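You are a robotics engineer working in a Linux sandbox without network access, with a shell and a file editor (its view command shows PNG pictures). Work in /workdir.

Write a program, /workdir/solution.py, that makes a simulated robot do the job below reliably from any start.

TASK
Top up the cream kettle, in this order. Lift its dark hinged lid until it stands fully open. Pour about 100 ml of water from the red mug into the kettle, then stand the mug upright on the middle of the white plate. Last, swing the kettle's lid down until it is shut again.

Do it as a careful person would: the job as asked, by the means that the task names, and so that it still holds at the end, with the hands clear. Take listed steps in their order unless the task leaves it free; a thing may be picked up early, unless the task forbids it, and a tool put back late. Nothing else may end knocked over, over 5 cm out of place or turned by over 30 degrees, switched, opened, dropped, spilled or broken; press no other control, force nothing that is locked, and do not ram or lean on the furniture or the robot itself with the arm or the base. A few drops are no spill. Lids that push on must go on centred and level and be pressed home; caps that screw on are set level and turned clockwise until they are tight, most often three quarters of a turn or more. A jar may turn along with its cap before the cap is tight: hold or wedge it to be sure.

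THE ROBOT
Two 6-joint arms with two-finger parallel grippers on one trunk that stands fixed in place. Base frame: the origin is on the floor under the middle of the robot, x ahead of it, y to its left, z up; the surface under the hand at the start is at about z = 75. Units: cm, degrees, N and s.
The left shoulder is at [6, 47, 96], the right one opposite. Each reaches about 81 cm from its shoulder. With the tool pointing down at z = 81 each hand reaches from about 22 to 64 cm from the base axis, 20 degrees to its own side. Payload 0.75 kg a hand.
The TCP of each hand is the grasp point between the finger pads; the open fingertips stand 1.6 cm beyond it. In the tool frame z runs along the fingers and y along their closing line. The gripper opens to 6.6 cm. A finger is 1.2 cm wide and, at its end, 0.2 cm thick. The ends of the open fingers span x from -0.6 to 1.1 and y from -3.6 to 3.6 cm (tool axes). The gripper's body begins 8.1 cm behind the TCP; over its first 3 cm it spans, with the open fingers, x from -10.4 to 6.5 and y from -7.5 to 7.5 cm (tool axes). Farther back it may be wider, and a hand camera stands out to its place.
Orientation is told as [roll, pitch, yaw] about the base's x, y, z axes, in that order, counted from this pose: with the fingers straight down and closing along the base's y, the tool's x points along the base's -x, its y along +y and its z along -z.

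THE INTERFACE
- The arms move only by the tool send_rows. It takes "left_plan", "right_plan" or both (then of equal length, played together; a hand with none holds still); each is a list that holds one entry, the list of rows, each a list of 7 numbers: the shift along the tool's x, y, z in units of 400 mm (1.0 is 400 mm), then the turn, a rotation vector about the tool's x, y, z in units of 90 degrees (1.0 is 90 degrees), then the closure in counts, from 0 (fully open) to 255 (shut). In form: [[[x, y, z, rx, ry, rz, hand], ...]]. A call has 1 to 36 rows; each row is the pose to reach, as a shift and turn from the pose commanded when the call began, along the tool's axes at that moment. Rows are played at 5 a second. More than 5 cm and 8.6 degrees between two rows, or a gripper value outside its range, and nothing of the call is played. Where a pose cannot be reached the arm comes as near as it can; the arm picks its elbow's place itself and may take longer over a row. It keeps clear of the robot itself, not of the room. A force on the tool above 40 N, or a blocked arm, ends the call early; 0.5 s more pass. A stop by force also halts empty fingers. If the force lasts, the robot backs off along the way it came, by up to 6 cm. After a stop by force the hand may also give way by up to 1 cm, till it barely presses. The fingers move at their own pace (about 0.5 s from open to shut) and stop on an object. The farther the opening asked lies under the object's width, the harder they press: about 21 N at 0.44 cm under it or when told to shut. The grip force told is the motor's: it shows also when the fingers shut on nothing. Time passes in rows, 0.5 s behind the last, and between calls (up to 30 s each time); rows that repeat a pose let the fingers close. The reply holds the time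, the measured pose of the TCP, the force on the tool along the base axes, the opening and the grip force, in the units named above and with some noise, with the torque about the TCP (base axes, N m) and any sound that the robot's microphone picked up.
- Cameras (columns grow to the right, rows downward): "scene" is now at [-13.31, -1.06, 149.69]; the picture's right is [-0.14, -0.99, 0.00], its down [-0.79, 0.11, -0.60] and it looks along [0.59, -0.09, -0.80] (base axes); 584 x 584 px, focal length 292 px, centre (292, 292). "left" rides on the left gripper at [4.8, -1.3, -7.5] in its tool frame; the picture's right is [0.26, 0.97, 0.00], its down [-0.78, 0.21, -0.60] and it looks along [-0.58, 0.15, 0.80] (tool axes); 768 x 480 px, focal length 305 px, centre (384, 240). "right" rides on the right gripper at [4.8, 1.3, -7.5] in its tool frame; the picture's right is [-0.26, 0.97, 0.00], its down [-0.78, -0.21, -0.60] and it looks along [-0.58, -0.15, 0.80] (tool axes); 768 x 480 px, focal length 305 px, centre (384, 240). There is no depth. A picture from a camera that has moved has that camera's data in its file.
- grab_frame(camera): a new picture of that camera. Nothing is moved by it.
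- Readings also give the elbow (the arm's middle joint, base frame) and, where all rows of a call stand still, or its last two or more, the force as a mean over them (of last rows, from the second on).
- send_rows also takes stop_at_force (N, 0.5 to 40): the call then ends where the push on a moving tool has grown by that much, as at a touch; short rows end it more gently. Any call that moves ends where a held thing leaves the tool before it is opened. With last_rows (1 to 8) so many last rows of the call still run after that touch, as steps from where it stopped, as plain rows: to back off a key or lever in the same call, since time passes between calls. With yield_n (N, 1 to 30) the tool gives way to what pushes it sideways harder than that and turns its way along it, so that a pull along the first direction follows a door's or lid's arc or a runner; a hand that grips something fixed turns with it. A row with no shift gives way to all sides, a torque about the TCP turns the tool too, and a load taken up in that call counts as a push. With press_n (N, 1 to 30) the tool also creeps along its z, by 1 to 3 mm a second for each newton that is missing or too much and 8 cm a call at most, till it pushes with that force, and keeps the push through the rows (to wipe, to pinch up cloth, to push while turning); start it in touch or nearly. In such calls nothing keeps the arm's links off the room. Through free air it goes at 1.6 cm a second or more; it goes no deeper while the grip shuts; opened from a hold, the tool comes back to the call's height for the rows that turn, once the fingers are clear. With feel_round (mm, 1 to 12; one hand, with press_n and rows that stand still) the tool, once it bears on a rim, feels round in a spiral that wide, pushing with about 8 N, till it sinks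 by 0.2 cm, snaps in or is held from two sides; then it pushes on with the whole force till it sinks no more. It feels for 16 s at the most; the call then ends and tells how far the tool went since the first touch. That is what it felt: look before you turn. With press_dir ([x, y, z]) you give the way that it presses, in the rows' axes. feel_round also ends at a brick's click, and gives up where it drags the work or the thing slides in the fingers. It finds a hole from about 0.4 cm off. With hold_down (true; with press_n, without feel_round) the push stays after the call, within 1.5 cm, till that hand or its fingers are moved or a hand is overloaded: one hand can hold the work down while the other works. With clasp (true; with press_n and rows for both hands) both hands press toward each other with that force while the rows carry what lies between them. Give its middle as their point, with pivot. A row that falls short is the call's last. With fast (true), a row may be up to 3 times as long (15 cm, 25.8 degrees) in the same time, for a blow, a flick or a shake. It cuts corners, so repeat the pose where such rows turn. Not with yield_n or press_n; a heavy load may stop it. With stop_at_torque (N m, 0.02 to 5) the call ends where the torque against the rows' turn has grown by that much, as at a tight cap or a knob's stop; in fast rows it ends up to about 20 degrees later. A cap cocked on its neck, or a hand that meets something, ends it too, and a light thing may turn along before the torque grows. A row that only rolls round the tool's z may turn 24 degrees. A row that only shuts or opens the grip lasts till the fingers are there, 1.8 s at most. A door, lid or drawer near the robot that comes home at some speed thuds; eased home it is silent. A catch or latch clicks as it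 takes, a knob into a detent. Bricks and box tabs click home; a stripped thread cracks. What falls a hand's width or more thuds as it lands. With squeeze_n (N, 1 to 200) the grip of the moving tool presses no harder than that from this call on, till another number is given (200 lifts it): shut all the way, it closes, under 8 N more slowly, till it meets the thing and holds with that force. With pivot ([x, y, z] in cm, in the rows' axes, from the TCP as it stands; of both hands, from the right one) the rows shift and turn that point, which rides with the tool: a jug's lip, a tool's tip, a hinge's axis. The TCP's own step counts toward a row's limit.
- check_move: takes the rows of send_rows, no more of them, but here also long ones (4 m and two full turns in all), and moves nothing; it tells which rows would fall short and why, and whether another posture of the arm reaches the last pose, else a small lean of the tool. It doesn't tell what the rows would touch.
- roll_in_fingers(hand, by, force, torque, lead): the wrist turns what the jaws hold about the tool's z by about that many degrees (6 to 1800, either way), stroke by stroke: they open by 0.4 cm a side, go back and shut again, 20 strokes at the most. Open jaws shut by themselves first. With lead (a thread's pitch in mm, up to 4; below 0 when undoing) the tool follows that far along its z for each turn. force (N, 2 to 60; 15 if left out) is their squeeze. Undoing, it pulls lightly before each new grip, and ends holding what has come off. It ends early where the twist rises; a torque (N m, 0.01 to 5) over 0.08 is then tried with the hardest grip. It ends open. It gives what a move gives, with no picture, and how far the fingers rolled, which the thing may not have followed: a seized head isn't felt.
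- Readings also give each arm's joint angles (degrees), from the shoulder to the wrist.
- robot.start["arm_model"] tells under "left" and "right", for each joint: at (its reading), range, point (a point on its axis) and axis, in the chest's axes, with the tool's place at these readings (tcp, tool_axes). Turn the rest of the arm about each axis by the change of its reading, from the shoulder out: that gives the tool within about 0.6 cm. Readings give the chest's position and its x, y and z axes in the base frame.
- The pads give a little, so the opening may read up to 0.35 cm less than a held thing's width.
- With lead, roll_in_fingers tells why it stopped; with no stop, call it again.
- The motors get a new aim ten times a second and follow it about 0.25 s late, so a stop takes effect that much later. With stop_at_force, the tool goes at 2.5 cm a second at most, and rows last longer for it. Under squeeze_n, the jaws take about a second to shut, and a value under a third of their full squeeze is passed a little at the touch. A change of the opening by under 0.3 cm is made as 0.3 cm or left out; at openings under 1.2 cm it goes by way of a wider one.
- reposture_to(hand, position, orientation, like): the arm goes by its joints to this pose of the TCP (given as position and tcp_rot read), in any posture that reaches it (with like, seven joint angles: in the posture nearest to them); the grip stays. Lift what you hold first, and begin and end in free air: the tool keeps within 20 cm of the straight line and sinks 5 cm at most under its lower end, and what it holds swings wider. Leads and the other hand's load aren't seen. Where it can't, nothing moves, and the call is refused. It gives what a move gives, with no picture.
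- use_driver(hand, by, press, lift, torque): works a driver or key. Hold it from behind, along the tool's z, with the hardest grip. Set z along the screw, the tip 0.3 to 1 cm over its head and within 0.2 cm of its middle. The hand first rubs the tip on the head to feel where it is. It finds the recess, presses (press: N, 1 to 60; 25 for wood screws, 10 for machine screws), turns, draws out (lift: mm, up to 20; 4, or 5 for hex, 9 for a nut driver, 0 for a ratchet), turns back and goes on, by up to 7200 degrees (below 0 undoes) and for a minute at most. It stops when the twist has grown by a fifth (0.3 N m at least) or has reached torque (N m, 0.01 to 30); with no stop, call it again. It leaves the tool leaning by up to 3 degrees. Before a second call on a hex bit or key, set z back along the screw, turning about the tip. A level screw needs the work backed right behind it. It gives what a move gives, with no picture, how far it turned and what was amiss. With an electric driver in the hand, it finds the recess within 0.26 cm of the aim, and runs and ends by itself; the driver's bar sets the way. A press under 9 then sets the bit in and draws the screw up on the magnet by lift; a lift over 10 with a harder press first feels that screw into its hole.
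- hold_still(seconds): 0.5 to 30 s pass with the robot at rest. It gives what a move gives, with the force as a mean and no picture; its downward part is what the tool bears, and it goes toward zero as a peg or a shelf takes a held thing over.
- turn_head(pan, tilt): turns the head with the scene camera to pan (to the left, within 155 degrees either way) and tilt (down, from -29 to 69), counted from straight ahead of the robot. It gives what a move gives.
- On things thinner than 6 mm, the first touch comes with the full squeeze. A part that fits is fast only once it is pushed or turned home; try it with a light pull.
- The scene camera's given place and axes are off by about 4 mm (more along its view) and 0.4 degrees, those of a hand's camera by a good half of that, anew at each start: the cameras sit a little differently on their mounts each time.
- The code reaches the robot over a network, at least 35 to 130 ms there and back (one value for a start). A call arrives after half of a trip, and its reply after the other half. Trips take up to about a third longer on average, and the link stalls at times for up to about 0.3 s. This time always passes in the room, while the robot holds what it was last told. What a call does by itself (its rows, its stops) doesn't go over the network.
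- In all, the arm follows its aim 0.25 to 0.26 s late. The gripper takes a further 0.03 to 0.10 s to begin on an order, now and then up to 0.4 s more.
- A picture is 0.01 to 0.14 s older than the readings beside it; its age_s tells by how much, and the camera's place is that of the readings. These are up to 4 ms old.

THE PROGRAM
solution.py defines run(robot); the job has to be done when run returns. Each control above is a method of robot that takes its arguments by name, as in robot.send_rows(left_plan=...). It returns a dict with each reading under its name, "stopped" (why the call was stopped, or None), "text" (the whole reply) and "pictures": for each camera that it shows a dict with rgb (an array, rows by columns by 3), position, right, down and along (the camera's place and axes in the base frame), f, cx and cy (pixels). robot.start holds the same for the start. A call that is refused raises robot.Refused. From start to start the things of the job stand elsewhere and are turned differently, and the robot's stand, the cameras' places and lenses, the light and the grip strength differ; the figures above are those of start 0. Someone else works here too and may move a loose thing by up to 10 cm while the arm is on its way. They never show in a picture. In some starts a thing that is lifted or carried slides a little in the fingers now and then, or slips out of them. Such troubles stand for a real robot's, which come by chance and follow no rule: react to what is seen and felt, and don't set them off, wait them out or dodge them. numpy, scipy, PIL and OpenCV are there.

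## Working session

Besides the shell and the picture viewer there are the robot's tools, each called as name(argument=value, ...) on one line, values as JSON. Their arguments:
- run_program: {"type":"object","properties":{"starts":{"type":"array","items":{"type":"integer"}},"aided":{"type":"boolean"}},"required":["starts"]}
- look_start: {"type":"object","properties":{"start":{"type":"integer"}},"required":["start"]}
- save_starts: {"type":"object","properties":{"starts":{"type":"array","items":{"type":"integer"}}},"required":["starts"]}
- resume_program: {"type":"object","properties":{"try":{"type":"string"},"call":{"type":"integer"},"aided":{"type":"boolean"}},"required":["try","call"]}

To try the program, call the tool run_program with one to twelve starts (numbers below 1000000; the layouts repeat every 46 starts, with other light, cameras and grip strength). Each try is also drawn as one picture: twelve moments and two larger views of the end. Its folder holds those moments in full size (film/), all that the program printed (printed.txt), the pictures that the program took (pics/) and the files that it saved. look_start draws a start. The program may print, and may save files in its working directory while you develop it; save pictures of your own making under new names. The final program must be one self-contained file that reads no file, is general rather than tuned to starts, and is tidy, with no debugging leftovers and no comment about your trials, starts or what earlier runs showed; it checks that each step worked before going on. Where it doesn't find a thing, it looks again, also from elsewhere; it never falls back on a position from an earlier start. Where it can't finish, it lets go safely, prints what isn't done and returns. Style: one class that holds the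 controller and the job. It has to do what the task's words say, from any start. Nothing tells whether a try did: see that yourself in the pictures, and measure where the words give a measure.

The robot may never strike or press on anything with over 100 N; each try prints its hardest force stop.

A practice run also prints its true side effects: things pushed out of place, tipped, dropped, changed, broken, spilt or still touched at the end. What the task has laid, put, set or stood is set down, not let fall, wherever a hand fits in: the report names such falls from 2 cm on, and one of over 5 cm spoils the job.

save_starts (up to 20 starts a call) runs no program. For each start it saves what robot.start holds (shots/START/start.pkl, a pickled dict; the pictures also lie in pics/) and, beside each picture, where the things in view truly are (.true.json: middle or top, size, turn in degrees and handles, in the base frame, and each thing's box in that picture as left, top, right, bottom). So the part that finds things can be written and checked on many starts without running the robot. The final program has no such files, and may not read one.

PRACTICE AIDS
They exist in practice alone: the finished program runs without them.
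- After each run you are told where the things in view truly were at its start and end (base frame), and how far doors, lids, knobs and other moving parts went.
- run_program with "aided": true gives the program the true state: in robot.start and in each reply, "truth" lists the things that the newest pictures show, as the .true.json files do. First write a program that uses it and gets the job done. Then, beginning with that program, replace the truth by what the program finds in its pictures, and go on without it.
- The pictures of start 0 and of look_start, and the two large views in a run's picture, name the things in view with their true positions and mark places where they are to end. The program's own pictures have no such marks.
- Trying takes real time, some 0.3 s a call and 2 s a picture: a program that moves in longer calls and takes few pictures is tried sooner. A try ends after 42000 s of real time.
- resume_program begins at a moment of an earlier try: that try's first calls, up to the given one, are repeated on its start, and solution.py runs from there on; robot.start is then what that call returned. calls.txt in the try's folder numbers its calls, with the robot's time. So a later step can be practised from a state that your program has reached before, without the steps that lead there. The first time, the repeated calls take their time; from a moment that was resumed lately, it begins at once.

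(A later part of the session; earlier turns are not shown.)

```bash
cd /workdir; cat src/e_ctrl.py src/g_job.py
```

```text
# ---------------------------------------------------------------- the controller and the job

class KettleJob:
    def __init__(self, robot):
        self.robot = robot
        self.readings = robot.start
        self.offsets = {hand: np.zeros(6) for hand in SHOULDERS}
        self.camera_shift = {hand: np.zeros(3) for hand in SHOULDERS}
        self.calibrated = set()
        self.commanded = {hand: self.joints(hand) for hand in SHOULDERS}
        self.aimed = {hand: self.tool(hand) for hand in SHOULDERS}
        self.opening = {hand: FULL_OPENING for hand in SHOULDERS}
        self.worker = None  # the hand that is out over the table
        self.way_out = None  # while its fingers are at a thing: the opening and the pose that free them
        self.mug_in_tool = None  # while it holds the mug
        self.tipping = None  # while it tips the mug: the mug's path
        self.overloaded = False  # whether the mug has proved too much for an outstretched arm
        self.things, self.overview = {}, None
        self.lid_angle, self.clicked = 0.0, False
        self.first_volume, self.has_poured = None, False
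        self.rng = np.random.default_rng(0)

    # ------------------------------------------------------------ moving

    def joints(self, hand):
        """The joint angles that go with the tool's pose as the motors read it."""
        roll, pitch, yaw = self.readings[hand + "_tcp_rot"]
        return joints_of(hand, upright(self.readings[hand + "_position"], yaw) @ turn(Y, pitch) @ turn(X, roll) @ DOWN)

    def tool(self, hand):
        return tool_of(hand, self.joints(hand) + self.offsets[hand])

    def width(self, hand):
        return self.readings[hand + "_gripper_width"]

    def send(self, hand, commands, openings=None):
        steps = invert(tool_of(hand, self.commanded[hand])) @ tool_of(hand, np.array(commands))
        closure = 255 * ramp(np.full(len(steps), self.opening[hand]) if openings is None else openings, FULL_OPENING, 0)
        rows = np.column_stack([spot(steps) / 40, twist_of(steps) / 90, closure])
        self.readings = self.robot.send_rows(**{hand + "_plan": [rows.tolist()]})
        self.commanded[hand] = commands[-1]
        self.clicked |= "click" in str(self.readings.get("heard"))
        stopped, fell_short = self.readings["stopped"], "out of reach" in self.readings["text"]
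        if stopped or fell_short:
            self.commanded[hand], self.aimed[hand] = self.joints(hand), self.tool(hand)
            self.overloaded |= "force" in str(stopped) and self.mug_in_tool is not None
            if not stopped:  # the robot's own aim is unknown then, so it is set anew
                self.readings = self.robot.reposture_to(hand=hand, position=self.readings[hand + "_position"],
                                                        orientation=self.readings[hand + "_tcp_rot"],
                                                        like=self.readings[hand + "_joint angles"])
            raise RuntimeError(f"the {hand} arm was stopped: {stopped or 'out of reach'}")

    def grip(self, hand, opening, gently_to=None, rise=0.0):
        """Moves the fingers to an opening by small steps, while the hand may rise; from gently_to on they go at once."""
        start, end = min(self.width(hand), FULL_OPENING), opening if gently_to is None else gently_to
        shares = np.linspace(0, 1, int(abs(end - start) / 0.5) + 2)[1:]
        tools = shift(Z, rise * np.r_[shares, 1, 1, 1]) @ tool_of(hand, self.commanded[hand])
        self.opening[hand], self.aimed[hand] = opening, shift(Z, rise) @ self.aimed[hand]
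        self.send(hand, joints_of(hand, tools), np.r_[start + shares * (end - start), 3 * [opening]])

    def pinch(self, hand, least, most):
        self.grip(hand, 0, most)
        if not least < self.width(hand) < most or self.readings[hand + "_grip_force"] < 10:
            raise RuntimeError(f"the {hand} fingers didn't get a good hold")

    def sag(self, hand, tool):
        stretch = ramp(length((spot(tool @ shift(Z, -12)) - SHOULDERS[hand])[:2]), 31, 57)
        return JOINT_SAG * stretch * (1.0 if self.mug_in_tool is None else 1.4)

    def move(self, hand, poses, pace=1.0, touching=False):
        """Eases the tool along a path, making up for the joints' zero errors, sag and friction.

        In free air the path starts where the tool is. In touch with something it starts where the tool was last
        aimed, so that the push doesn't build up from move to move. Without a pace, each pose takes one row.
        """
        poses = np.array([self.aimed[hand] if touching else self.tool(hand), *poses])
        before = joints_of(hand, poses[0]) - self.offsets[hand]
        lag = self.commanded[hand] - before - self.sag(hand, poses[0])
        play = np.clip(lag, -JOINT_PLAY, JOINT_PLAY)
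        unexplained = np.clip(lag - play, -1.2, 1.2)
        self.aimed[hand] = poses[-1]
        for rows in eased(poses, pace) if pace else [poses[1:]]:
            commands = []
            for row in rows:
                joints = joints_of(hand, row) - self.offsets[hand]
                play = np.clip(play + np.clip(6 * (joints - before), -1.2, 1.2), -JOINT_PLAY, JOINT_PLAY)
                commands.append(joints + self.sag(hand, row) + play + unexplained)
                before = joints
            self.send(hand, commands)

    def settle(self, hand, pose, tolerance, pace=0.4):
        """Moves to a pose and corrects a few times; tells how far off the tool stays."""
        for _ in range(4):
            self.move(hand, [pose], pace)
            miss = length(spot(self.tool(hand)) - spot(pose))
            if miss < tolerance:
                break
        return miss

    def shape(self, name, gap):
        return kettle_shape(gap, self.lid_angle) if name == "kettle" else mug_shape(gap) if name == "mug" else plate_shape(gap)

    def room(self, *names):
        return cKDTree(np.vstack([place(self.things[name], self.shape(name, 0.8)[0]) for name in names or self.things]))

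    def travel(self, hand, goal):
        """Takes a hand to a pose by a clear way, after parking the other one."""
        if self.worker != hand:
            self.park()
        self.worker = hand
        body, room, pace = hand_shape(2.0, max(self.opening[hand], self.width(hand))), self.room(), 1.0
        if self.mug_in_tool is not None:
            body, room, pace = np.vstack([body, place(self.mug_in_tool, mug_shape(1.2)[0])]), self.room("kettle", "plate"), 0.55
        routes = (route(hand, self.tool(hand), goal, room, body, self.rng, self.mug_in_tool, patience)
                  for patience in (200, 350, 600, 1000, 2000, 2000))
        legs = next(filter(None, routes), None)
        if legs is None:
            raise RuntimeError(f"the {hand} arm has no clear way")
        for leg in legs:
            self.move(hand, leg[1:], pace)

    def stand_aside(self, hand):
        """Draws a raised arm in and swings it about its shoulder, out of the head camera's view of the table."""
        parked = joints_of(hand, parking(hand))
        for moving in ([0, 1, 1, 1, 1, 0], [1, 0, 0, 0, 0, 1]):
            for _ in range(8):
                joints = joints_of(hand, self.tool(hand))
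                try:
                    self.move(hand, tool_of(hand, np.linspace(joints, np.where(moving, parked, joints), 20)[1:]))
                    break
                except RuntimeError:  # the friction of an outstretched arm can read as a push
                    continue

    def park(self):
        if self.worker:
            self.travel(self.worker, parking(self.worker))
            self.worker = None

    def reach(self, hand, name, above, grip, opening):
        """Brings the fingers to a grip on a thing by way of a pose above it, with a last look from there."""
        self.opening[hand], planned = opening, self.things[name]
        self.travel(hand, planned @ above)
        if (name == "kettle" and self.lid_angle == LID_OPEN) or not self.locate(hand, name):
            self.confirm(name)
        if not alike(planned, self.things[name], 2.5, 25):
            raise RuntimeError(f"the {name} has been moved")
        self.way_out = opening, invert(grip) @ above
        for share, tolerance in ((0.6, 0.3), (0, 0.22)):
            if self.settle(hand, self.things[name] @ shift(spot(above) - spot(grip), share) @ grip, tolerance) > 1.1:
                raise RuntimeError(f"the {hand} fingers don't get to the {name}")

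    def let_go(self):
        (opening, step), hand = self.way_out, self.worker
        self.grip(hand, opening)
        self.move(hand, [self.tool(hand) @ step], 0.5)
        self.way_out = None

    # ------------------------------------------------------------ looking

    def picture(self, camera):
        """A new picture; a hand camera's place is corrected by its arm's calibration."""
        view = dict(self.robot.grab_frame(camera=camera)["pictures"][camera])
        keys = "right", "down", "along", "position"
        view["pose"] = np.vstack([np.column_stack([view[key] for key in keys]), [0, 0, 0, 1]])
        if camera in SHOULDERS:
            in_tool = shift(self.camera_shift[camera]) @ invert(tool_of(camera, self.joints(camera))) @ view["pose"]
            view["pose"] = self.tool(camera) @ in_tool
        view.update(zip(keys, view["pose"][:3].T))
        if camera in SHOULDERS:
            view["hidden"] = finger_mask(view, self.tool(camera), self.width(camera))
        return view

    def survey(self):
        """Finds the things with the head camera, turning the head to look again for any that it misses."""
        self.park()
        found = {}
        pan, tilt = self.robot.start["head pan, tilt"]
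        for aside, lower in ((0, 0), (20, -5), (-20, -5), (0, -10)):
            if aside or lower:
                self.readings = self.robot.turn_head(pan=pan + aside, tilt=tilt + lower)
            self.overview = self.picture("scene")
            found = {**find_things(self.overview), **found}
            if len(found) == 3:
                self.things = {name: match["pose"] for name, match in found.items()}
                return
        raise RuntimeError("can't see the " + " or the ".join(sorted({"kettle", "mug", "plate"} - set(found))))

    def confirm(self, name):
        """Makes sure with the head camera that no table has come to light where a thing was."""
        points, colours = self.shape(name, 0.3)
        points = place(self.things[name], points[colours != DARK])
        points = points[render(self.overview, points)]
        then, now = (bare_share(view, colour_maps(view), points) for view in (self.overview, self.picture("scene")))
        if now > then + 0.08:
            raise RuntimeError(f"the {name} isn't where it was")

    def sighting(self, hand, name, view):
        """A standing thing's pose in a hand camera's picture, or None if it isn't near where it was.

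        A picture of the kettle also tells whether its lid is up.
        """
        guess = self.things[name]
        scales, leeway = ([1.0], STANDING) if hand in self.calibrated else (np.arange(0.86, 1.17, 0.025), LOOSE)

        def match(image, edges):
            return best_fit(fit_edges(view, image, edges, rough, leeway)
                            for rough in [guess] + search_edges(view, image, edges, guess, 5.0, scales))

        lid_angle = self.lid_angle
        if name == "kettle":
            lowered = min(self.lid_angle, LID_AJAR)
            fits = {lowered: match(brightness(view), lid_edges(spot(invert(guess) @ view["pose"]), lowered)),
                    LID_OPEN: match(brightness(view), MOUTH_RIM)}
            lid_angle = LID_OPEN if mouth_is_open(view, best_fit(fits.values())[0]) else lowered
            pose, share = fits[lid_angle]
        else:
            pose, share = match(warmth(view), MUG_RIM if name == "mug" else PLATE_RIM)
        surprise = ramp(length(spot(pose) - spot(guess)), 1.5, 3.5) if hand in self.calibrated else 0
        if share < 0.55 + 0.15 * surprise:
            return None
        self.lid_angle = lid_angle
        return pose

    def locate(self, hand, name):
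        """Takes a thing's place from a new picture of a hand camera; returns the picture if it shows the thing."""
        view = self.picture(hand)
        pose = self.sighting(hand, name, view)
        if pose is None:
            return None
        self.things[name] = upright(spot(pose), yaw_of(pose) + (handle_turn(view, pose) if name == "mug" else 0))
        return view

    def visit(self, hand, name, count):
        """Takes a hand's camera to one viewpoint of a thing after another."""
        camera = invert(self.tool(hand)) @ self.picture(hand)["pose"]
        self.opening[hand] = FULL_OPENING
        for pose in viewpoints(hand, name, self.things[name], camera, self.room(), count):
            self.travel(hand, pose)
            yield

    def calibrate(self, hand):
        """Looks at a thing in easy reach in several postures to learn the zero errors of an arm's joints."""
        if hand in self.calibrated:
            return
        name = "kettle" if hand == "left" else "mug"
        joints, seen = [], []
        for _ in self.visit(hand, name, 6):
            sighting = self.sighting(hand, name, self.picture(hand))
            if sighting is not None:
                joints.append(self.joints(hand))
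                seen.append(invert(self.tool(hand)) @ sighting)
        if len(seen) < 5:
            raise RuntimeError(f"the {name} isn't where it was")
        offsets, camera_shift, misses = fit_offsets(hand, np.array(joints), np.array(seen), self.things[name])
        if np.sum(misses < 0.35) < 4:
            raise RuntimeError(f"the looks at the {name} don't agree")
        self.offsets[hand], self.camera_shift[hand] = offsets, camera_shift
        self.calibrated.add(hand)

    def inspect(self, hand, name):
        """Locates a thing from close by, and from other sides if the first look doesn't show it."""
        self.calibrate(hand)
        for count in (1, 3):
            if any(self.locate(hand, name) for _ in self.visit(hand, name, count)):
                return
            self.confirm(name)
        raise RuntimeError(f"the {name} isn't as it should be")

    def gauge(self, hand):
        """How much water the standing mug holds."""
        self.calibrate(hand)
        views = (self.locate(hand, "mug") for _ in self.visit(hand, "mug", 4))
        depths = [water_depth(view, self.things["mug"]) for view in views if view]
        if len(depths) < 3:
            raise RuntimeError("can't see into the mug")
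        return ML_PER_CM * (MUG_DEPTH - np.median(depths))

    # ------------------------------------------------------------ the mug

    def held_mug(self):
        return self.tool(self.worker) @ self.mug_in_tool

    def by_fingertips(self):
        """Whether the mug has slid so far that the fingers may fail to keep it from swinging."""
        return spot(invert(self.mug_in_tool))[2] > 0

    def see_hold(self):
        """Takes from a picture how the mug sits in the fingers now; tells whether that could be seen."""
        if self.width(self.worker) < EMPTY_OPENING:
            raise RuntimeError("the mug has slipped out")
        mug_in_tool, share = fit_hold(self.picture(self.worker), self.tool(self.worker), self.mug_in_tool)
        if share > 0.5:
            self.mug_in_tool = mug_in_tool
        return share > 0.5

    def check_hold(self):
        """Makes sure that the mug is held well; tells whether it sits as it did."""
        before = self.mug_in_tool
        if not self.see_hold() or self.by_fingertips():
            raise RuntimeError("the mug doesn't sit well in the fingers")
        return alike(before, self.mug_in_tool, 0.7, 6)

    def pick_up(self, hand, grip):
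        self.reach(hand, "mug", OVER_RIM @ grip, grip, RIM_OPENING)
        self.pinch(hand, EMPTY_OPENING, 1.6)
        self.mug_in_tool = invert(self.tool(hand)) @ self.things["mug"]
        self.move(hand, [shift(Z, 2.5) @ self.tool(hand)], 0.25)
        self.check_hold()

    def bring_over(self, goal):
        """Carries the mug to just above a pose; held by the fingertips, it is left to hang beneath them."""
        hand, grip, tilts = self.worker, invert(self.mug_in_tool), np.array([0, 10, 20]) * self.by_fingertips()
        tools = shift(Z, 4) @ on_edge(goal, bearing(spot(goal) - spot(goal @ grip)), tilts) @ grip
        costs = strain(hand, tools) + crowding(hand, tools, self.room("kettle", "plate"), hand_shape(2.0), 4.5) - tilts / 10
        self.travel(hand, tools[costs.argmin()])

    def set_down(self, goal):
        """Lowers the mug as it hangs, rights it once its foot bears, and lets go."""
        self.see_hold()
        grip, held = invert(self.mug_in_tool), self.held_mug()
        touching = on_edge(goal, bearing(held[:3, 2]), tilt_of(held)) @ grip
        self.settle(self.worker, shift(Z, 1.2) @ touching, 0.35, 0.3)
        self.move(self.worker, [shift(Z, -0.4) @ touching, shift(Z, -0.8) @ goal @ grip], 0.15)
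        self.things["mug"], self.mug_in_tool = goal, None
        self.way_out = RIM_OPENING, invert(grip) @ OVER_RIM @ grip
        self.let_go()

    def carry(self, goals):
        """The right hand takes the mug to the easiest of some poses."""
        self.inspect("right", "mug")
        room = self.room("kettle", "plate")
        grip, goal = best_plan([(*plan_carry("right", self.things["mug"], goal, room), goal) for goal in goals], "carry the mug")
        self.pick_up("right", grip)
        self.bring_over(goal)
        self.confirm("plate")
        self.set_down(goal)

    def shared_spot(self):
        """A bare place for the mug, as near to both shoulders as there is room."""
        view, maps = self.overview, colour_maps(self.overview)
        maps[WOOD, silhouette(view, place(self.things["mug"], mug_shape(1.0)[0]), 5)] = 1
        places = level_grid(np.array([41, 0, TABLE_Z]), 14, 1.0).reshape(-1, 3)
        costs = (np.max([length(places - shoulder) for shoulder in SHOULDERS.values()], 0)
                 - 100 * bare_share(view, maps, places[:, None] + lathe([(0, 0), (7.5, 0)], 1.0))
                 - 3 * np.minimum(self.room("kettle", "plate").query(places + 6 * Z)[0], 13))
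        return places[costs.argmin()] + MUG_HEIGHT * Z

    def choose_pourer(self, tilts):
        """The hand that pours best; where that helps much, the mug is first set down within easy reach of both."""
        kettle, room, spare = self.things["kettle"], self.room("kettle", "plate"), self.shared_spot()
        stands = [self.things["mug"]] + [upright(spare, yaw) for yaw in (0, 120, 240)]
        options = list(itertools.product(range(len(stands)), SHOULDERS))
        detours = [0] + [1.7 + plan_carry("right", stands[0], stand, room)[0] for stand in stands[1:]]
        stretches = np.array([remoteness(hand, np.array([stands[stand], kettle])).max() for stand, hand in options])
        index, cost = cheapest(np.repeat(detours, len(SHOULDERS)) + (8 if self.overloaded else 2) * stretches,
                               lambda i: plan_take(options[i][1], kettle, stands[options[i][0]], tilts, room)[0])
        stand, hand = best_plan([(cost, *options[index])], "pour")
        if stand:
            self.carry([stands[stand]])
        return hand

    def tip(self, hand, tilts):
        """Brings the held mug over the kettle and tips it, briskly at first, since a trickle would cling to its wall."""
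        kettle, room = self.things["kettle"], self.room("kettle", "plate")
        flowing = np.unique(np.minimum(tilts[1] + np.cumsum([0.6, 1.2] + 8 * [1.8] + 26 * [0.8]), tilts[-1]))
        for _ in range(3):
            way, = best_plan([plan_pour(hand, kettle, self.held_mug(), invert(self.mug_in_tool), tilts, room)], "pour")
            mugs = pouring(hand, kettle, np.r_[np.linspace(*tilts[:2], 9), flowing], *way)
            self.travel(hand, mugs[0] @ invert(self.mug_in_tool))
            if self.check_hold():
                break
        self.confirm("kettle")
        self.tipping = mugs
        self.move(hand, mugs[:9] @ invert(self.mug_in_tool), 0.2)
        self.check_hold()
        self.settle(hand, mugs[8] @ invert(self.mug_in_tool), 0.6, 0.1)
        self.has_poured = True
        self.move(hand, mugs[9:] @ invert(self.mug_in_tool), None, touching=True)
        self.readings = self.robot.hold_still(seconds=5)
        self.see_hold()

    def put_back(self):
        """Stands the held mug where it was taken; a tipped one is first righted, and may be stood in easier reach."""
        hand, grip = self.worker, invert(self.mug_in_tool)
        if self.tipping is not None:
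            passed = np.searchsorted(tilt_of(self.tipping), tilt_of(self.held_mug()) - 1)
            self.move(hand, self.tipping[:max(passed, 1)][::-1] @ grip, 0.35)
            stands = np.array([self.things["mug"], upright(self.shared_spot(), yaw_of(self.things["mug"]))])
            costs = (strain(hand, shift(Z, 4) @ stands @ grip) + 2 * remoteness("right", stands) + [0, 0.7]
                     + crowding(hand, stands @ grip, self.room("kettle", "plate"), hand_shape(2.0), 4.5))
            self.things["mug"], self.tipping = stands[costs.argmin()], None
        if length(spot(self.held_mug()) - spot(self.things["mug"])) > 4:
            self.bring_over(self.things["mug"])
        self.set_down(self.things["mug"])

    def pour(self):
        """Pours by tilt, and tells from the water's level before and after how much has gone."""
        if self.lid_angle != LID_OPEN:
            self.open_lid()
        hand = self.choose_pourer(pouring_tilts(1.5 * POUR_ML, POUR_ML / 2))
        self.inspect(hand, "kettle")
        if self.lid_angle != LID_OPEN:
            raise RuntimeError("the lid has fallen shut")
        volume, overdo = self.gauge(hand), 0.0
        if not self.has_poured:
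            self.first_volume = volume
        keep = max(self.first_volume - POUR_ML, 0)
        for _ in range(3):
            if volume < keep + 12:
                break
            tilts = pouring_tilts(volume, keep - overdo)
            grip, = best_plan([plan_take(hand, self.things["kettle"], self.things["mug"], tilts, self.room("kettle", "plate"))], "pour")
            self.pick_up(hand, grip)
            self.tip(hand, tilts)
            self.put_back()
            volume = self.gauge(hand)
            overdo += min(volume - keep, 20) * 0.7
        print(f"poured about {self.first_volume - volume:.0f} ml")
        if volume > keep + 15:
            raise RuntimeError("too little water has come out")

    def stand_mug_on_plate(self):
        for _ in range(3):
            self.inspect("right", "plate")
            middle = spot(self.things["plate"]) * [1, 1, 0] + (TABLE_Z + PLATE_WELL + MUG_HEIGHT) * Z
            self.carry(upright(np.tile(middle, (6, 1)), yaw_of(self.things["mug"]) + np.arange(0, 360, 60)))
            self.survey()
            if length((spot(self.things["mug"]) - spot(self.things["plate"]))[:2]) < 2.0:
                return
        raise RuntimeError("the mug is off the plate's middle")

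    # ------------------------------------------------------------ the job

    def get_ready(self):
        for hand in SHOULDERS:
            self.stand_aside(hand)
        self.survey()

    def come_clear(self):
        """Stands a held mug back where it was, frees the fingers and parks the hand."""
        if self.mug_in_tool is not None and self.width(self.worker) > EMPTY_OPENING:
            self.put_back()
        self.mug_in_tool = self.tipping = None
        if self.way_out:
            self.let_go()
        self.park()

    def attempt(self, step):
        """Tries a step a few times, with clear hands and a fresh look at the table after each trouble."""
        for again in range(6):
            try:
                if again:
                    self.come_clear()
                    self.survey()
                step()
                return True
            except (RuntimeError, ValueError, self.robot.Refused) as trouble:
                print("trouble:", trouble)
        return False

    def run(self):
        steps = {"find the things": self.get_ready, "open the lid": self.open_lid, "pour the water": self.pour,
                 "stand the mug on the plate": self.stand_mug_on_plate, "shut the lid": self.shut_lid}
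        for done, step in enumerate(steps.values()):
            if not self.attempt(step):
                self.attempt(self.come_clear)
                print("not done:", ", ".join(list(steps)[done:]))
                return
        print("done")


def run(robot):
    KettleJob(robot).run()
```

```bash
cd /workdir; cat src/a_geom.py src/b_arm.py
```

```text
"""Top up the kettle: open its lid, pour 100 ml from the mug, stand the mug on the plate, shut the lid.

Lengths are in cm and angles in degrees. A pose is a 4 x 4 matrix, and most helpers also take arrays of them.
The frames of the kettle, the mug and the plate lie in the middle of the rim, x toward the handle and z up.
"""
import itertools

import cv2
import numpy as np
from scipy import ndimage, optimize
from scipy.sparse.csgraph import dijkstra
from scipy.spatial import cKDTree
from scipy.spatial.transform import Rotation, Slerp

X, Y, Z = np.eye(3)
POUR_ML = 100.0
TABLE_Z = 75.0

KETTLE_HEIGHT, KETTLE_R, MOUTH_R, SPOUT_REACH = 19.6, 5.85, 5.45, 2.15
LID_R, LID_CUT_X, LID_OPEN, LID_AJAR = 5.93, -4.25, 82.0, 3.0
HINGE, KNOB, KNOB_R = np.array([5.8, 0, 0.3]), np.array([-1.6, 0, 2.6]), 1.25
MUG_HEIGHT, MUG_R, MUG_GLAZE_R, MUG_INNER_R, MUG_DEPTH = 9.5, 3.9, 3.78, 3.4, 8.9
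ML_PER_CM = 35.2  # of water standing in the mug
BRIM = 0.25  # how high water stands over the lip before it runs
PLATE_HEIGHT, PLATE_R, PLATE_WELL = 2.2, 10.0, 0.8
DARK, PALE, RED, NOT_RED, WOOD = range(5)


# ---------------------------------------------------------------- geometry

def length(v):
    return np.linalg.norm(v, axis=-1)


def unit(v):
    return np.asarray(v, float) / length(v)[..., None]


def wrap(angle):
    return (angle + 180.0) % 360.0 - 180.0


def ramp(value, low, high):
    return np.clip((value - low) / (high - low), 0, 1)


def heading(angle):
    a = np.radians(angle)
    return np.stack([np.cos(a), np.sin(a), np.zeros_like(a)], -1)


def bearing(v):
    return np.degrees(np.arctan2(v[..., 1], v[..., 0]))


def shift(direction, distance=1.0):
    vector = np.asarray(distance)[..., None] * direction
    pose = np.tile(np.eye(4), vector.shape[:-1] + (1, 1))
    pose[..., :3, 3] = vector
    return pose


def turn(axis, angle):
    cross = np.pad(np.cross(np.eye(3), axis), (0, 1))
    a = np.radians(angle)[..., None, None]
    return np.eye(4) + np.sin(a) * cross + (1 - np.cos(a)) * cross @ cross


def twist(vector):
    """The turn that a rotation vector stands for."""
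    return turn(unit(vector + 1e-12), length(vector))


def twist_of(pose):
    return Rotation.from_matrix(pose[..., :3, :3]).as_rotvec(degrees=True)


def spot(pose):
    return pose[..., :3, 3]


def attitude(pose):
    return shift(-spot(pose)) @ pose


def yaw_of(pose):
    return bearing(pose[..., :3, 0])


def tilt_of(pose):
    return np.degrees(np.arccos(np.clip(pose[..., 2, 2], -1, 1)))


def upright(position, yaw):
    return shift(position) @ turn(Z, yaw)


def invert(pose):
    return np.linalg.inv(pose)


def place(pose, points):
    return points @ np.swapaxes(pose[..., :3, :3], -1, -2) + spot(pose)[..., None, :]


def paces(poses, step, swing):
    """How far along a path each of its poses lies, in paces of step cm or swing degrees."""
    moves = invert(poses[:-1]) @ poses[1:]
    return np.r_[0, np.cumsum(np.maximum(length(spot(moves)) / step, length(twist_of(moves)) / swing) + 1e-6)]


def alike(pose, other, step, swing):
    return paces(np.array([pose, other]), step, swing)[-1] < 1


def resample(poses, marks, wanted):
    wanted = np.clip(wanted, marks[0], marks[-1])
    result = shift(np.column_stack([np.interp(wanted, marks, column) for column in spot(poses).T]))
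    result[:, :3, :3] = Slerp(marks, Rotation.from_matrix(poses[:, :3, :3]))(wanted).as_matrix()
    return result


def subdivide(poses, step, swing):
    marks = paces(poses, step, swing)
    return resample(poses, marks, np.linspace(0, marks[-1], int(marks[-1]) + 2))


def eased(poses, pace):
    """A path cut into runs of at most 36 rows, each of which starts and ends gently."""
    marks = paces(poses, 1.9 * pace, 4.0 * pace)
    runs = int(np.ceil(marks[-1] / 34))
    ease = (1 - np.cos(np.linspace(0, np.pi, int(marks[-1] / runs) + 3)[1:])) / 2
    return [resample(poses, marks, (done + ease) / runs * marks[-1]) for done in range(runs)]


def combinations(*choices):
    return np.array(list(itertools.product(*choices)), float).T


# ---------------------------------------------------------------- shapes, as clouds of surface points

def circle(radius, z=0.0, start=0.0, end=360.0, count=120):
    return radius * heading(np.linspace(start, end, count, endpoint=False)) + z * Z


def polyline(corners, gap):
    corners = np.asarray(corners, float)
    run = np.r_[0, np.cumsum(length(np.diff(corners, axis=0)))]
    at = np.linspace(0, run[-1], int(run[-1] / gap) + 2)
    return np.column_stack([np.interp(at, run, column) for column in corners.T])


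def lathe(profile, gap):
    return np.vstack([circle(r, z, count=int(2 * np.pi * r / gap) + 1) for r, z in polyline(profile, gap)])


def tube(corners, radius, gap):
    """A round bar along a line of (x, z) corners."""
    line = polyline([(x, 0, z) for x, z in corners], gap)
    side = np.cross(unit(np.gradient(line, axis=0)), Y)
    return np.vstack([line + a * side + b * Y for a, b, _ in circle(radius, count=int(2 * np.pi * radius / gap) + 1)])


def box(xs, ys, zs, gap):
    axes = [np.linspace(a, b, int(np.ceil(abs(b - a) / gap)) + 1) for a, b in (xs, ys, zs)]
    points = np.stack(np.meshgrid(*axes), -1).reshape(-1, 3)
    return points[((points == points.min(0)) | (points == points.max(0))).any(1)]


def painted(*parts):
    return np.vstack([p for p, _ in parts]), np.concatenate([np.full(len(p), colour) for p, colour in parts])


def lid_pose(angle):
    """The lid's pose in the kettle's frame."""
    return shift(HINGE) @ turn(Y, angle) @ shift(-HINGE)


def lid_shape(gap):
    dome = lathe([(0, 1.35), (2.5, 1.2), (4.5, 0.8), (LID_R, 0.35), (LID_R, 0.05), (0, 0.05)], gap)
    knob = lathe([(0, 0.45), (0.9, 0.45), (KNOB_R, 0), (0.4, -0.6), (0.4, -1.3)], gap)
    return np.vstack([dome[dome[:, 0] > LID_CUT_X], KNOB + knob])


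def with_spout(points):
    """Draws points of the kettle's round wall out into its spout."""
    beak = np.exp(-(bearing(-points) / 20) ** 2) * ramp(points[:, 2], -5, 0)
    return points + SPOUT_REACH * beak[:, None] * heading(bearing(points))


def kettle_shape(gap, lid_angle=None):
    body = with_spout(lathe([(KETTLE_R, 0), (7.6, -18.0)], gap))
    handle = tube([(6, -1.8), (9.8, -1.4), (11.6, -2.4), (12.4, -4.5), (12.5, -12.5), (11.4, -14.6), (7.5, -15.8)], 1.15, gap)
    parts = [(body, PALE), (lathe([(7.75, -18.2), (7.75, -KETTLE_HEIGHT)], gap), DARK), (handle, DARK)]
    if lid_angle is not None:
        mouth = np.vstack([body[body[:, 2] > -gap / 2] * share for share in np.arange(0.9, 0, -gap / 8)])
        parts += [(mouth, DARK), (place(lid_pose(lid_angle), lid_shape(gap)), DARK)]
    return painted(*parts)


def mug_shape(gap):
    handle = tube([(3.9, -1.9), (5.5, -1.4), (6.7, -2.3), (7.1, -4.0), (6.4, -5.9), (3.9, -7.8)], 0.5, gap)
    return painted((lathe([(MUG_R, -0.2), (MUG_R, -MUG_HEIGHT), (0, -MUG_HEIGHT)], gap), RED), (handle, RED),
                   (lathe([(MUG_GLAZE_R, 0), (0, 0)], gap), NOT_RED))


def plate_shape(gap):
    return painted((lathe([(PLATE_R, 0), (6, PLATE_WELL - PLATE_HEIGHT), (0, PLATE_WELL - PLATE_HEIGHT)], gap), PALE))


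def finger_shape(side, opening, gap):
    """One finger in the tool's frame: a wedge that widens from its tip toward the rail."""
    slices = []
    for z in np.r_[np.arange(1.6, -4.2, -gap), np.arange(-4.2, -7.6, -gap)]:
        t = min(1.0, (1.6 - z) / 5.8)
        slices.append(box((-0.35 - 1.95 * t, 0.85 + 1.5 * t), (0, 0.2 + 2.2 * t), (z, z), gap))
    return (np.vstack(slices) + opening / 2 * Y) * [1, side, 1]


def hand_shape(gap, opening=None):
    """The rail, the motor, the wrist, the camera brackets and, given their opening, the fingers."""
    parts = [box((-3.3, 2), (-7.5, 7.5), (-9.8, -7.5), gap), box((-3.5, 2.5), (-3, 3), (-23, -9.8), gap),
             box((-10.6, -3.5), (-2.6, 2.6), (-13.3, -9.3), gap), box((2, 6.5), (-2.8, 2.8), (-9.2, -7), gap)]
    return np.vstack(parts + [finger_shape(side, opening, gap / 2) for side in (-1, 1) if opening is not None])


# ---------------------------------------------------------------- the arms and the room round them

SHOULDERS = {"left": np.array([6.0, 47.0, 96.0]), "right": np.array([6.0, -47.0, 96.0])}
UPPER_ARM, FOREARM, WRIST_TO_TCP, UPPER_ARM_KINK = 30.585, 30.0, 19.98, 11.24
LOWEST = np.array([-175, -104, 2, -175, 6, -175])  # the wrist is kept bent one way, off its singular pose
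HIGHEST = np.array([175, 70, 150, 175, 126, 175])
JOINT_PLAY = np.array([0.18, 1.1, 0.42, 0.35, 0.28, 0.25])  # how far friction holds each joint behind its command
JOINT_SAG = np.array([0, -1.25, -0.2, 0, 0, 0])  # and how far the outstretched arm's weight does
FULL_OPENING, EMPTY_OPENING = 6.6, 0.15
TRUNK_FRONT, TRUNK_TOP = 19.0, 84.0
DOWN, TO_WRIST = turn(Y, 180), shift(Z, -WRIST_TO_TCP)


def joints_of(hand, tool):
    wrist = spot(tool) - WRIST_TO_TCP * tool[..., :3, 2] - SHOULDERS[hand]
    reach = length(wrist)

    def corner(near, far):
        return np.degrees(np.arccos(np.clip((near ** 2 + reach ** 2 - far ** 2) / (2 * near * reach), -1, 1)))

    slope = np.degrees(np.arccos(wrist[..., 2] / reach))
    upper, fore = slope - corner(UPPER_ARM, FOREARM) - UPPER_ARM_KINK, slope + corner(FOREARM, UPPER_ARM)
    rest = turn(Y, -fore) @ turn(Z, -bearing(wrist)) @ tool
    return np.stack([bearing(wrist), upper, fore - upper,
                     bearing(rest[..., :2, 2]), tilt_of(rest), bearing(rest[..., 2, :2] * [-1, 1])], -1)


def tool_of(hand, joints):
    waist, shoulder, elbow, roll, bend, spin = np.moveaxis(joints, -1, 0)
    return (shift(SHOULDERS[hand]) @ turn(Z, waist) @ turn(Y, shoulder + UPPER_ARM_KINK) @ shift(Z, UPPER_ARM)
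            @ turn(Y, elbow - UPPER_ARM_KINK) @ shift(Z, FOREARM)
            @ turn(Z, roll) @ turn(Y, bend) @ turn(Z, spin) @ shift(Z, WRIST_TO_TCP))


def parking(hand):
    outward = 18 * np.sign(SHOULDERS[hand][1])
    return upright(SHOULDERS[hand] + 30 * heading(outward) + 19 * Z, outward) @ DOWN


def remoteness(hand, poses):
    """0 where an arm lifts a load with ease, 1 where its joints' friction may read as a push that stops it."""
    return ramp(length(spot(poses) - SHOULDERS[hand]), 56, 66)


def softness(hand, pose):
    """1 where an arm reaches well out and so gives way to a push, and less the nearer it works to its shoulder."""
    return np.clip(length((spot(pose) - SHOULDERS[hand])[:2]) / 48, 0.5, 1) ** 2


def unease(margin):
    """The cost of a margin: none from 1 on, and growing without bound as it shrinks to nothing."""
    return np.where(margin > 0, (1 / np.clip(margin, 1e-3, 1) - 1) ** 2, np.inf)


def strain(hand, tools):
    """The cost of poses for being near full stretch, a joint's limit, or the hand meeting its own arm."""
    joints = joints_of(hand, tools)
    forearm = turn(Z, -joints[..., 5]) @ turn(Y, -joints[..., 4])
    bracket = place(np.swapaxes(forearm, -1, -2), np.array([[-10.6, -2.6, 6.7], [-10.6, 2.6, 6.7]]))
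    margins = [ramp(joints[..., 2], 39, 58),
               ramp(length((spot(tools) - SHOULDERS[hand])[..., :2]), 13, 21),
               ramp(np.minimum(joints - LOWEST, HIGHEST - joints).min(-1), 0, 16),
               ramp(length(np.maximum(bracket, [-np.inf, -np.inf, 0])).min(-1), 4, 7)]
    return unease(np.array(margins)).sum(0)


def crowding(hand, tools, room, body, wanted):
    """The cost of poses for bringing a cloud or the forearm nearer than wanted to the things, the table or the trunk."""
    points = place(tools, body)
    trunk = np.hypot(np.maximum(points[..., 0] - TRUNK_FRONT, 0), np.maximum(points[..., 2] - TRUNK_TOP, 0))
    gaps = np.min([room.query(points, distance_upper_bound=wanted)[0], points[..., 2] - TABLE_Z, trunk], 0)
    straight = tool_of(hand, joints_of(hand, tools) * [1, 1, 1, 0, 0, 0])
    forearm = place(straight, np.outer(WRIST_TO_TCP + np.arange(0, FOREARM, 3), -Z))
    arm_gaps = room.query(forearm, distance_upper_bound=wanted + 3)[0] - 3
    return unease(ramp(np.minimum(gaps.min(-1), arm_gaps.min(-1)), 0.8, wanted))


def waypoints(start, goal, rng, mug_in_tool):
    """The wrist's poses at two ends, then just behind and above each of them, then round the first and between both."""
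    count, tools = 160, np.array([start, goal])
    ends = tools @ TO_WRIST
    like = attitude(resample(ends, [0, 1], rng.uniform(-0.5, 1.5, count)))
    like[::2] = DOWN if mug_in_tool is None else turn(Z, yaw_of(like[::2] @ mug_in_tool)) @ attitude(invert(mug_in_tool))
    spin = turn(Z, rng.uniform(-180, 180, count) * rng.choice([0, 0.3, 1], count))
    places = spot(resample(ends, [0, 1], rng.uniform(0, 1, count))) + rng.normal([0, 0, 4], 6, (count, 3))
    sidesteps = shift(unit(rng.normal(Z, 1, (20, 3))), 5) @ ends[0]
    return np.concatenate([ends, ends @ shift(Z, -8), shift(Z, 8) @ ends, sidesteps, shift(places) @ spin @ like])


def route(hand, start, goal, room, body, rng, mug_in_tool, patience):
    """The legs of a clear path between two poses through random waypoints, if any; a held mug is kept from tipping.

    The path may cost at most patience more than a free, straight one. However crowded an end is, the hand may
    leave or enter it along the fingers or straight up and down; much patience lets it leave by the least crowded way.
    """
    nodes = waypoints(start, goal, rng, mug_in_tool)
    nodes = nodes[(np.arange(len(nodes)) < 6) | (strain(hand, nodes @ invert(TO_WRIST)) < 2)]
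    joints = joints_of(hand, nodes @ invert(TO_WRIST))
    costs = length((joints[:, None] - joints) * [1, 1, 0.6, 0.3, 0.4, 0.2]) + 3

    def leg(a, b):
        return subdivide(nodes[[a, b]], 1.5, 4) @ invert(TO_WRIST)

    def hardship(a, b):
        tools = leg(a, b)
        if np.abs(np.diff(joints_of(hand, tools), axis=0)).max() > 30:
            return np.inf
        each = crowding(hand, tools, room, body, 5.0)
        if (a, b) in ((0, 2), (0, 4), (3, 1), (5, 1)):
            each = np.minimum(each, 10)
        each += strain(hand, tools)
        if mug_in_tool is not None:
            tilts = tilt_of(tools @ mug_in_tool)
            each += np.where(tilts > 5 + tilt_of([start, goal] @ mug_in_tool).max(), np.inf, tilts / 30)
            each += 2 * remoteness(hand, tools @ mug_in_tool) ** 2
        gone, to_go = (length(spot(tools) - spot(end)) + length(twist_of(invert(end) @ tools)) / 4 for end in (start, goal))
        return 4 * np.where((gone < max(3, patience / 250)) | (to_go < 3), np.minimum(each, 10), each).sum()

    judged, limit = set(), costs[0, 1] + patience
    while True:
        total, before = dijkstra(costs, indices=0, return_predecessors=True)
        if total[1] > limit:
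            return None
        legs = [(before[1], 1)]
        while legs[0][0]:
            legs.insert(0, (before[legs[0][0]], legs[0][0]))
        if judged.issuperset(legs):
            return [leg(a, b) for a, b in legs]
        for a, b in set(legs) - judged:
            costs[a, b] = costs[b, a] = costs[a, b] + hardship(a, b)
            judged.update([(a, b), (b, a)])
```

```bash
cd /workdir/dev; cat pm.py; cat mk.sh; cat full.py; cat res.py; cat q73.py; cat cur.py; ls ../runs | tail -30
```

```text
from cur import *
ring=lathe([(5.65,-1.5),(5.65,0),(6.0,0)],.06);ring=ring[ring[:,0]<-2]
dome=lathe([(0,1.35),(2.5,1.2),(4.5,.8),(LID_R,.35),(LID_R,.05)],.12);dome=dome[(dome[:,0]>LID_CUT_X)&(dome[:,0]<1)]
knob=KNOB+lathe([(0,.45),(.9,.45),(1.17,0.1),(1.17,-.1),(.9,-.45),(.4,-.6),(.4,-1.3)],.06)
def wedge(P):
    t=1.6-P[:,2];u=np.minimum(t/5.8,1)
    return np.minimum(t,np.minimum(P[:,0]+.35+1.95*u,.85+1.5*u-P[:,0])),.2+2.2*u
def pen(P,op):
    m,th=wedge(P);y=np.abs(P[:,1])-op/2
    return ((m>0)&(y>-.03)&(y<th+.03)).any()
def touch(P,s,op):
    m,th=wedge(P);g=np.where((m>0)&(s*P[:,1]>op/2),s*P[:,1]-th,9);i=g.argmin();return g[i],i
ALL=np.vstack([ring[::3],dome,knob[::3]])
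def trial(T,op=2.0,out=unit(np.array([-2.1,0,2.8]))):
    """lift at rest, angle at rim, angle at knob, lever, opening at contact"""
    P=place(invert(T),ALL);o=T[:3,:3].T@out;k=0
    for q in np.arange(1.5,-.01,-.1):
        if pen(P-q*o,op): k=q+.1;break
    T=shift(out,k)@T;I=invert(T);s=np.sign(T[:3,1]@(KNOB-spot(T)));R,K,D=(place(I,c) for c in (ring,knob,dome))
    (a,i),(b,j)=touch(R,-s,op),touch(K,s,op)
    if a>3 or b>3 or touch(D,-s,op)[0]<a: return k,90,90,0,9
    ab=unit(K[j]-R[i]);A=[]
    for C,sg in ((R,-s),(K,s)):
        g=[(min(touch(C-.15*e,sg,op-1)[0],4)-min(touch(C+.15*e,sg,op-1)[0],4))/.3 for e in (X,Z)]
        n=unit(np.array([-g[0],sg,-g[1]]));A.append(np.degrees(np.arccos(np.clip(n@ab*sg*s,-1,1))))
    return k,A[0],A[1],np.cross(knob[j]-HINGE,unit(knob[j]-ring[i]))[1],a+b
E=np.random.default_rng(1).normal(0,[.28,.28,.2],(40,3))
def stats(T,op=2.0,n=40): return np.array([trial(shift(e)@T,op) for e in E[:n]])
def old(sw,sd,ln,slope):
    return shift(X,-(sw/48)**2)@shift(KNOB)@turn(Z,sw)@shift(np.array([-2.6,0,-1.6]))@turn(Y,180-slope)@turn(Z,90*sd)@turn(Y,ln)@shift(np.array([-PAD[0],0,-.85]))
if __name__=='__main__':
    for a in ((0,1,0,38),(10,1,35,38),(40,1,47,38),(35,1,55,26),(25,1,50,29),(-15,-1,50,29)):
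        S=stats(old(*a));m=S[:,1:3].max(1);print(a,np.array(trial(old(*a))),'P',[(m<t).mean().round(2) for t in (35,45,55,65)])
#!/bin/bash
# mk.sh experiment.py -> solution.py
cd /workdir; cat src/[a-g]_*.py dev/harness.py dev/$1 > solution.py; python3 -c "import ast;ast.parse(open('/workdir/solution.py').read())"
def run(robot): dev_run(robot, Dev, lambda j, tap: j.run())
# res.py RUN CALL body.py : builds solution.py that resumes with the job state of that call
import sys,pickle,glob,base64,numpy as np
run,call,body=sys.argv[1],int(sys.argv[2]),sys.argv[3]
L=pickle.load(open(f'/workdir/runs/{run}/log.pkl','rb'))
J=dict(L[call][1]['job']);N=L[min(call+1,len(L)-1)][1]['job']
for k in ('commanded','things','mug_in_tool','lid_angle','offsets','camera_shift','calibrated'): J[k]=N[k]
J.pop('holder')
op={'left':6.6,'right':6.6};worker=None
for t,r in L[1:call+1]:
    for h in op:
        if h+'_plan' in r['args']: op[h]=6.6*(1-r['args'][h+'_plan'][0][-1][6]/255);worker=h
J['opening']=op;J['worker']=worker
T={}
for t,r in L[:call+1]:
    for x in r.get('truth') or []:
        if x['name']=='mug' and x['size'][1]!=7.8: continue
        T[x['name']]=x
last=[r for t,r in L[:call+1] if 'left_position' in r][-1]
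R={k:v for k,v in last.items() if k not in('pictures','job','args','truth')}
def lit(v):
    if isinstance(v,np.ndarray): return f'np.array({v.tolist()})'
    if isinstance(v,dict): return '{'+','.join(f'{k!r}:{lit(x)}' for k,x in v.items())+'}'
    if isinstance(v,np.floating): return repr(float(v))
    return repr(v)
src=''.join(open(f).read() for f in sorted(glob.glob('/workdir/src/[a-g]_*.py'))+['harness.py','full.py',body])
src+=f'''
STATE={lit(J)}
def _make(tap):
    tap.T={{**{T!r},**tap.T}}
    tap.start={{**{lit(R)},**tap.start}}
    j=Dev(tap);j.__dict__.update(STATE);return j
def run(robot): dev_run(robot,_make,body)
'''
open('/workdir/solution.py','w').write(src);compile(src,'s','exec')
from cur import *
sw,sd,ln=combinations(range(-40,41,5),(-1,1),range(-70,71,5));G=pry_grip(sw,sd,ln)
for s in range(46):
    K=things(s)['kettle'];o=[]
    for h in SHOULDERS:
        c,g=plan_pry(h,K);i=np.abs(G-g).sum((1,2)).argmin();o.append((c,'%s %.1f sw%d ln%d'%(h[0],c,sw[i],ln[i])))
    if min(o)[0]>2.5: print(s,'yaw %.0f'%yaw_of(K),*[x[1] for x in o if x[0]<100],'| knob %.1f'%min(plan_knob(h,K)[0] for h in SHOULDERS),'fork %.1f'%min(plan_fork(h,K,False)[0] for h in SHOULDERS))
import glob,json,cv2,pickle,sys,os,numpy as np,vt
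np.set_printoptions(precision=2,suppress=True,linewidth=200)
exec(''.join(open(f).read() for f in sorted(glob.glob('/workdir/src/[a-g]_*.py'))))
def ld(f):
    j=json.load(open(f[:-3]+'json'));v={k:np.array(x) for k,x in j.items()};v['rgb']=cv2.imread(f)[:,:,::-1].copy();return v
def layout(s):
    T={}
    for c in ['scene','left','right']:
        for t in json.load(open(f'/workdir/shots/{s}/pics/000_{c}.true.json'))['things']:
            if t['name']=='mug' and t['size'][1]!=7.8: t['name']='mug2'
            T.setdefault(t['name'],t)
    return T
def things(s):
    T=layout(s);k,m=T['kettle'],T['mug']
    return dict(kettle=upright(np.r_[(k['centre']-2.8*heading(k['yaw']))[:2],94.6],k['yaw']),mug=upright(np.r_[(m['centre']-1.9*heading(m['yaw']))[:2],84.5],m['yaw']),plate=shift(np.r_[T['side plate']['centre'][:2],77.2]))
046_start56
047_start79
048_start74
049_start74
050_start103
050_start120
050_start125
050_start92
050_start95
050_start99
051_start36
051_start37
051_start38
051_start39
051_start40
051_start41
051_start42
051_start43
051_start44
051_start45
054_start36
054_start37
054_start41
054_start45
055_start133
055_start179
055_start41
055_start87
056_start36
057_start36
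```

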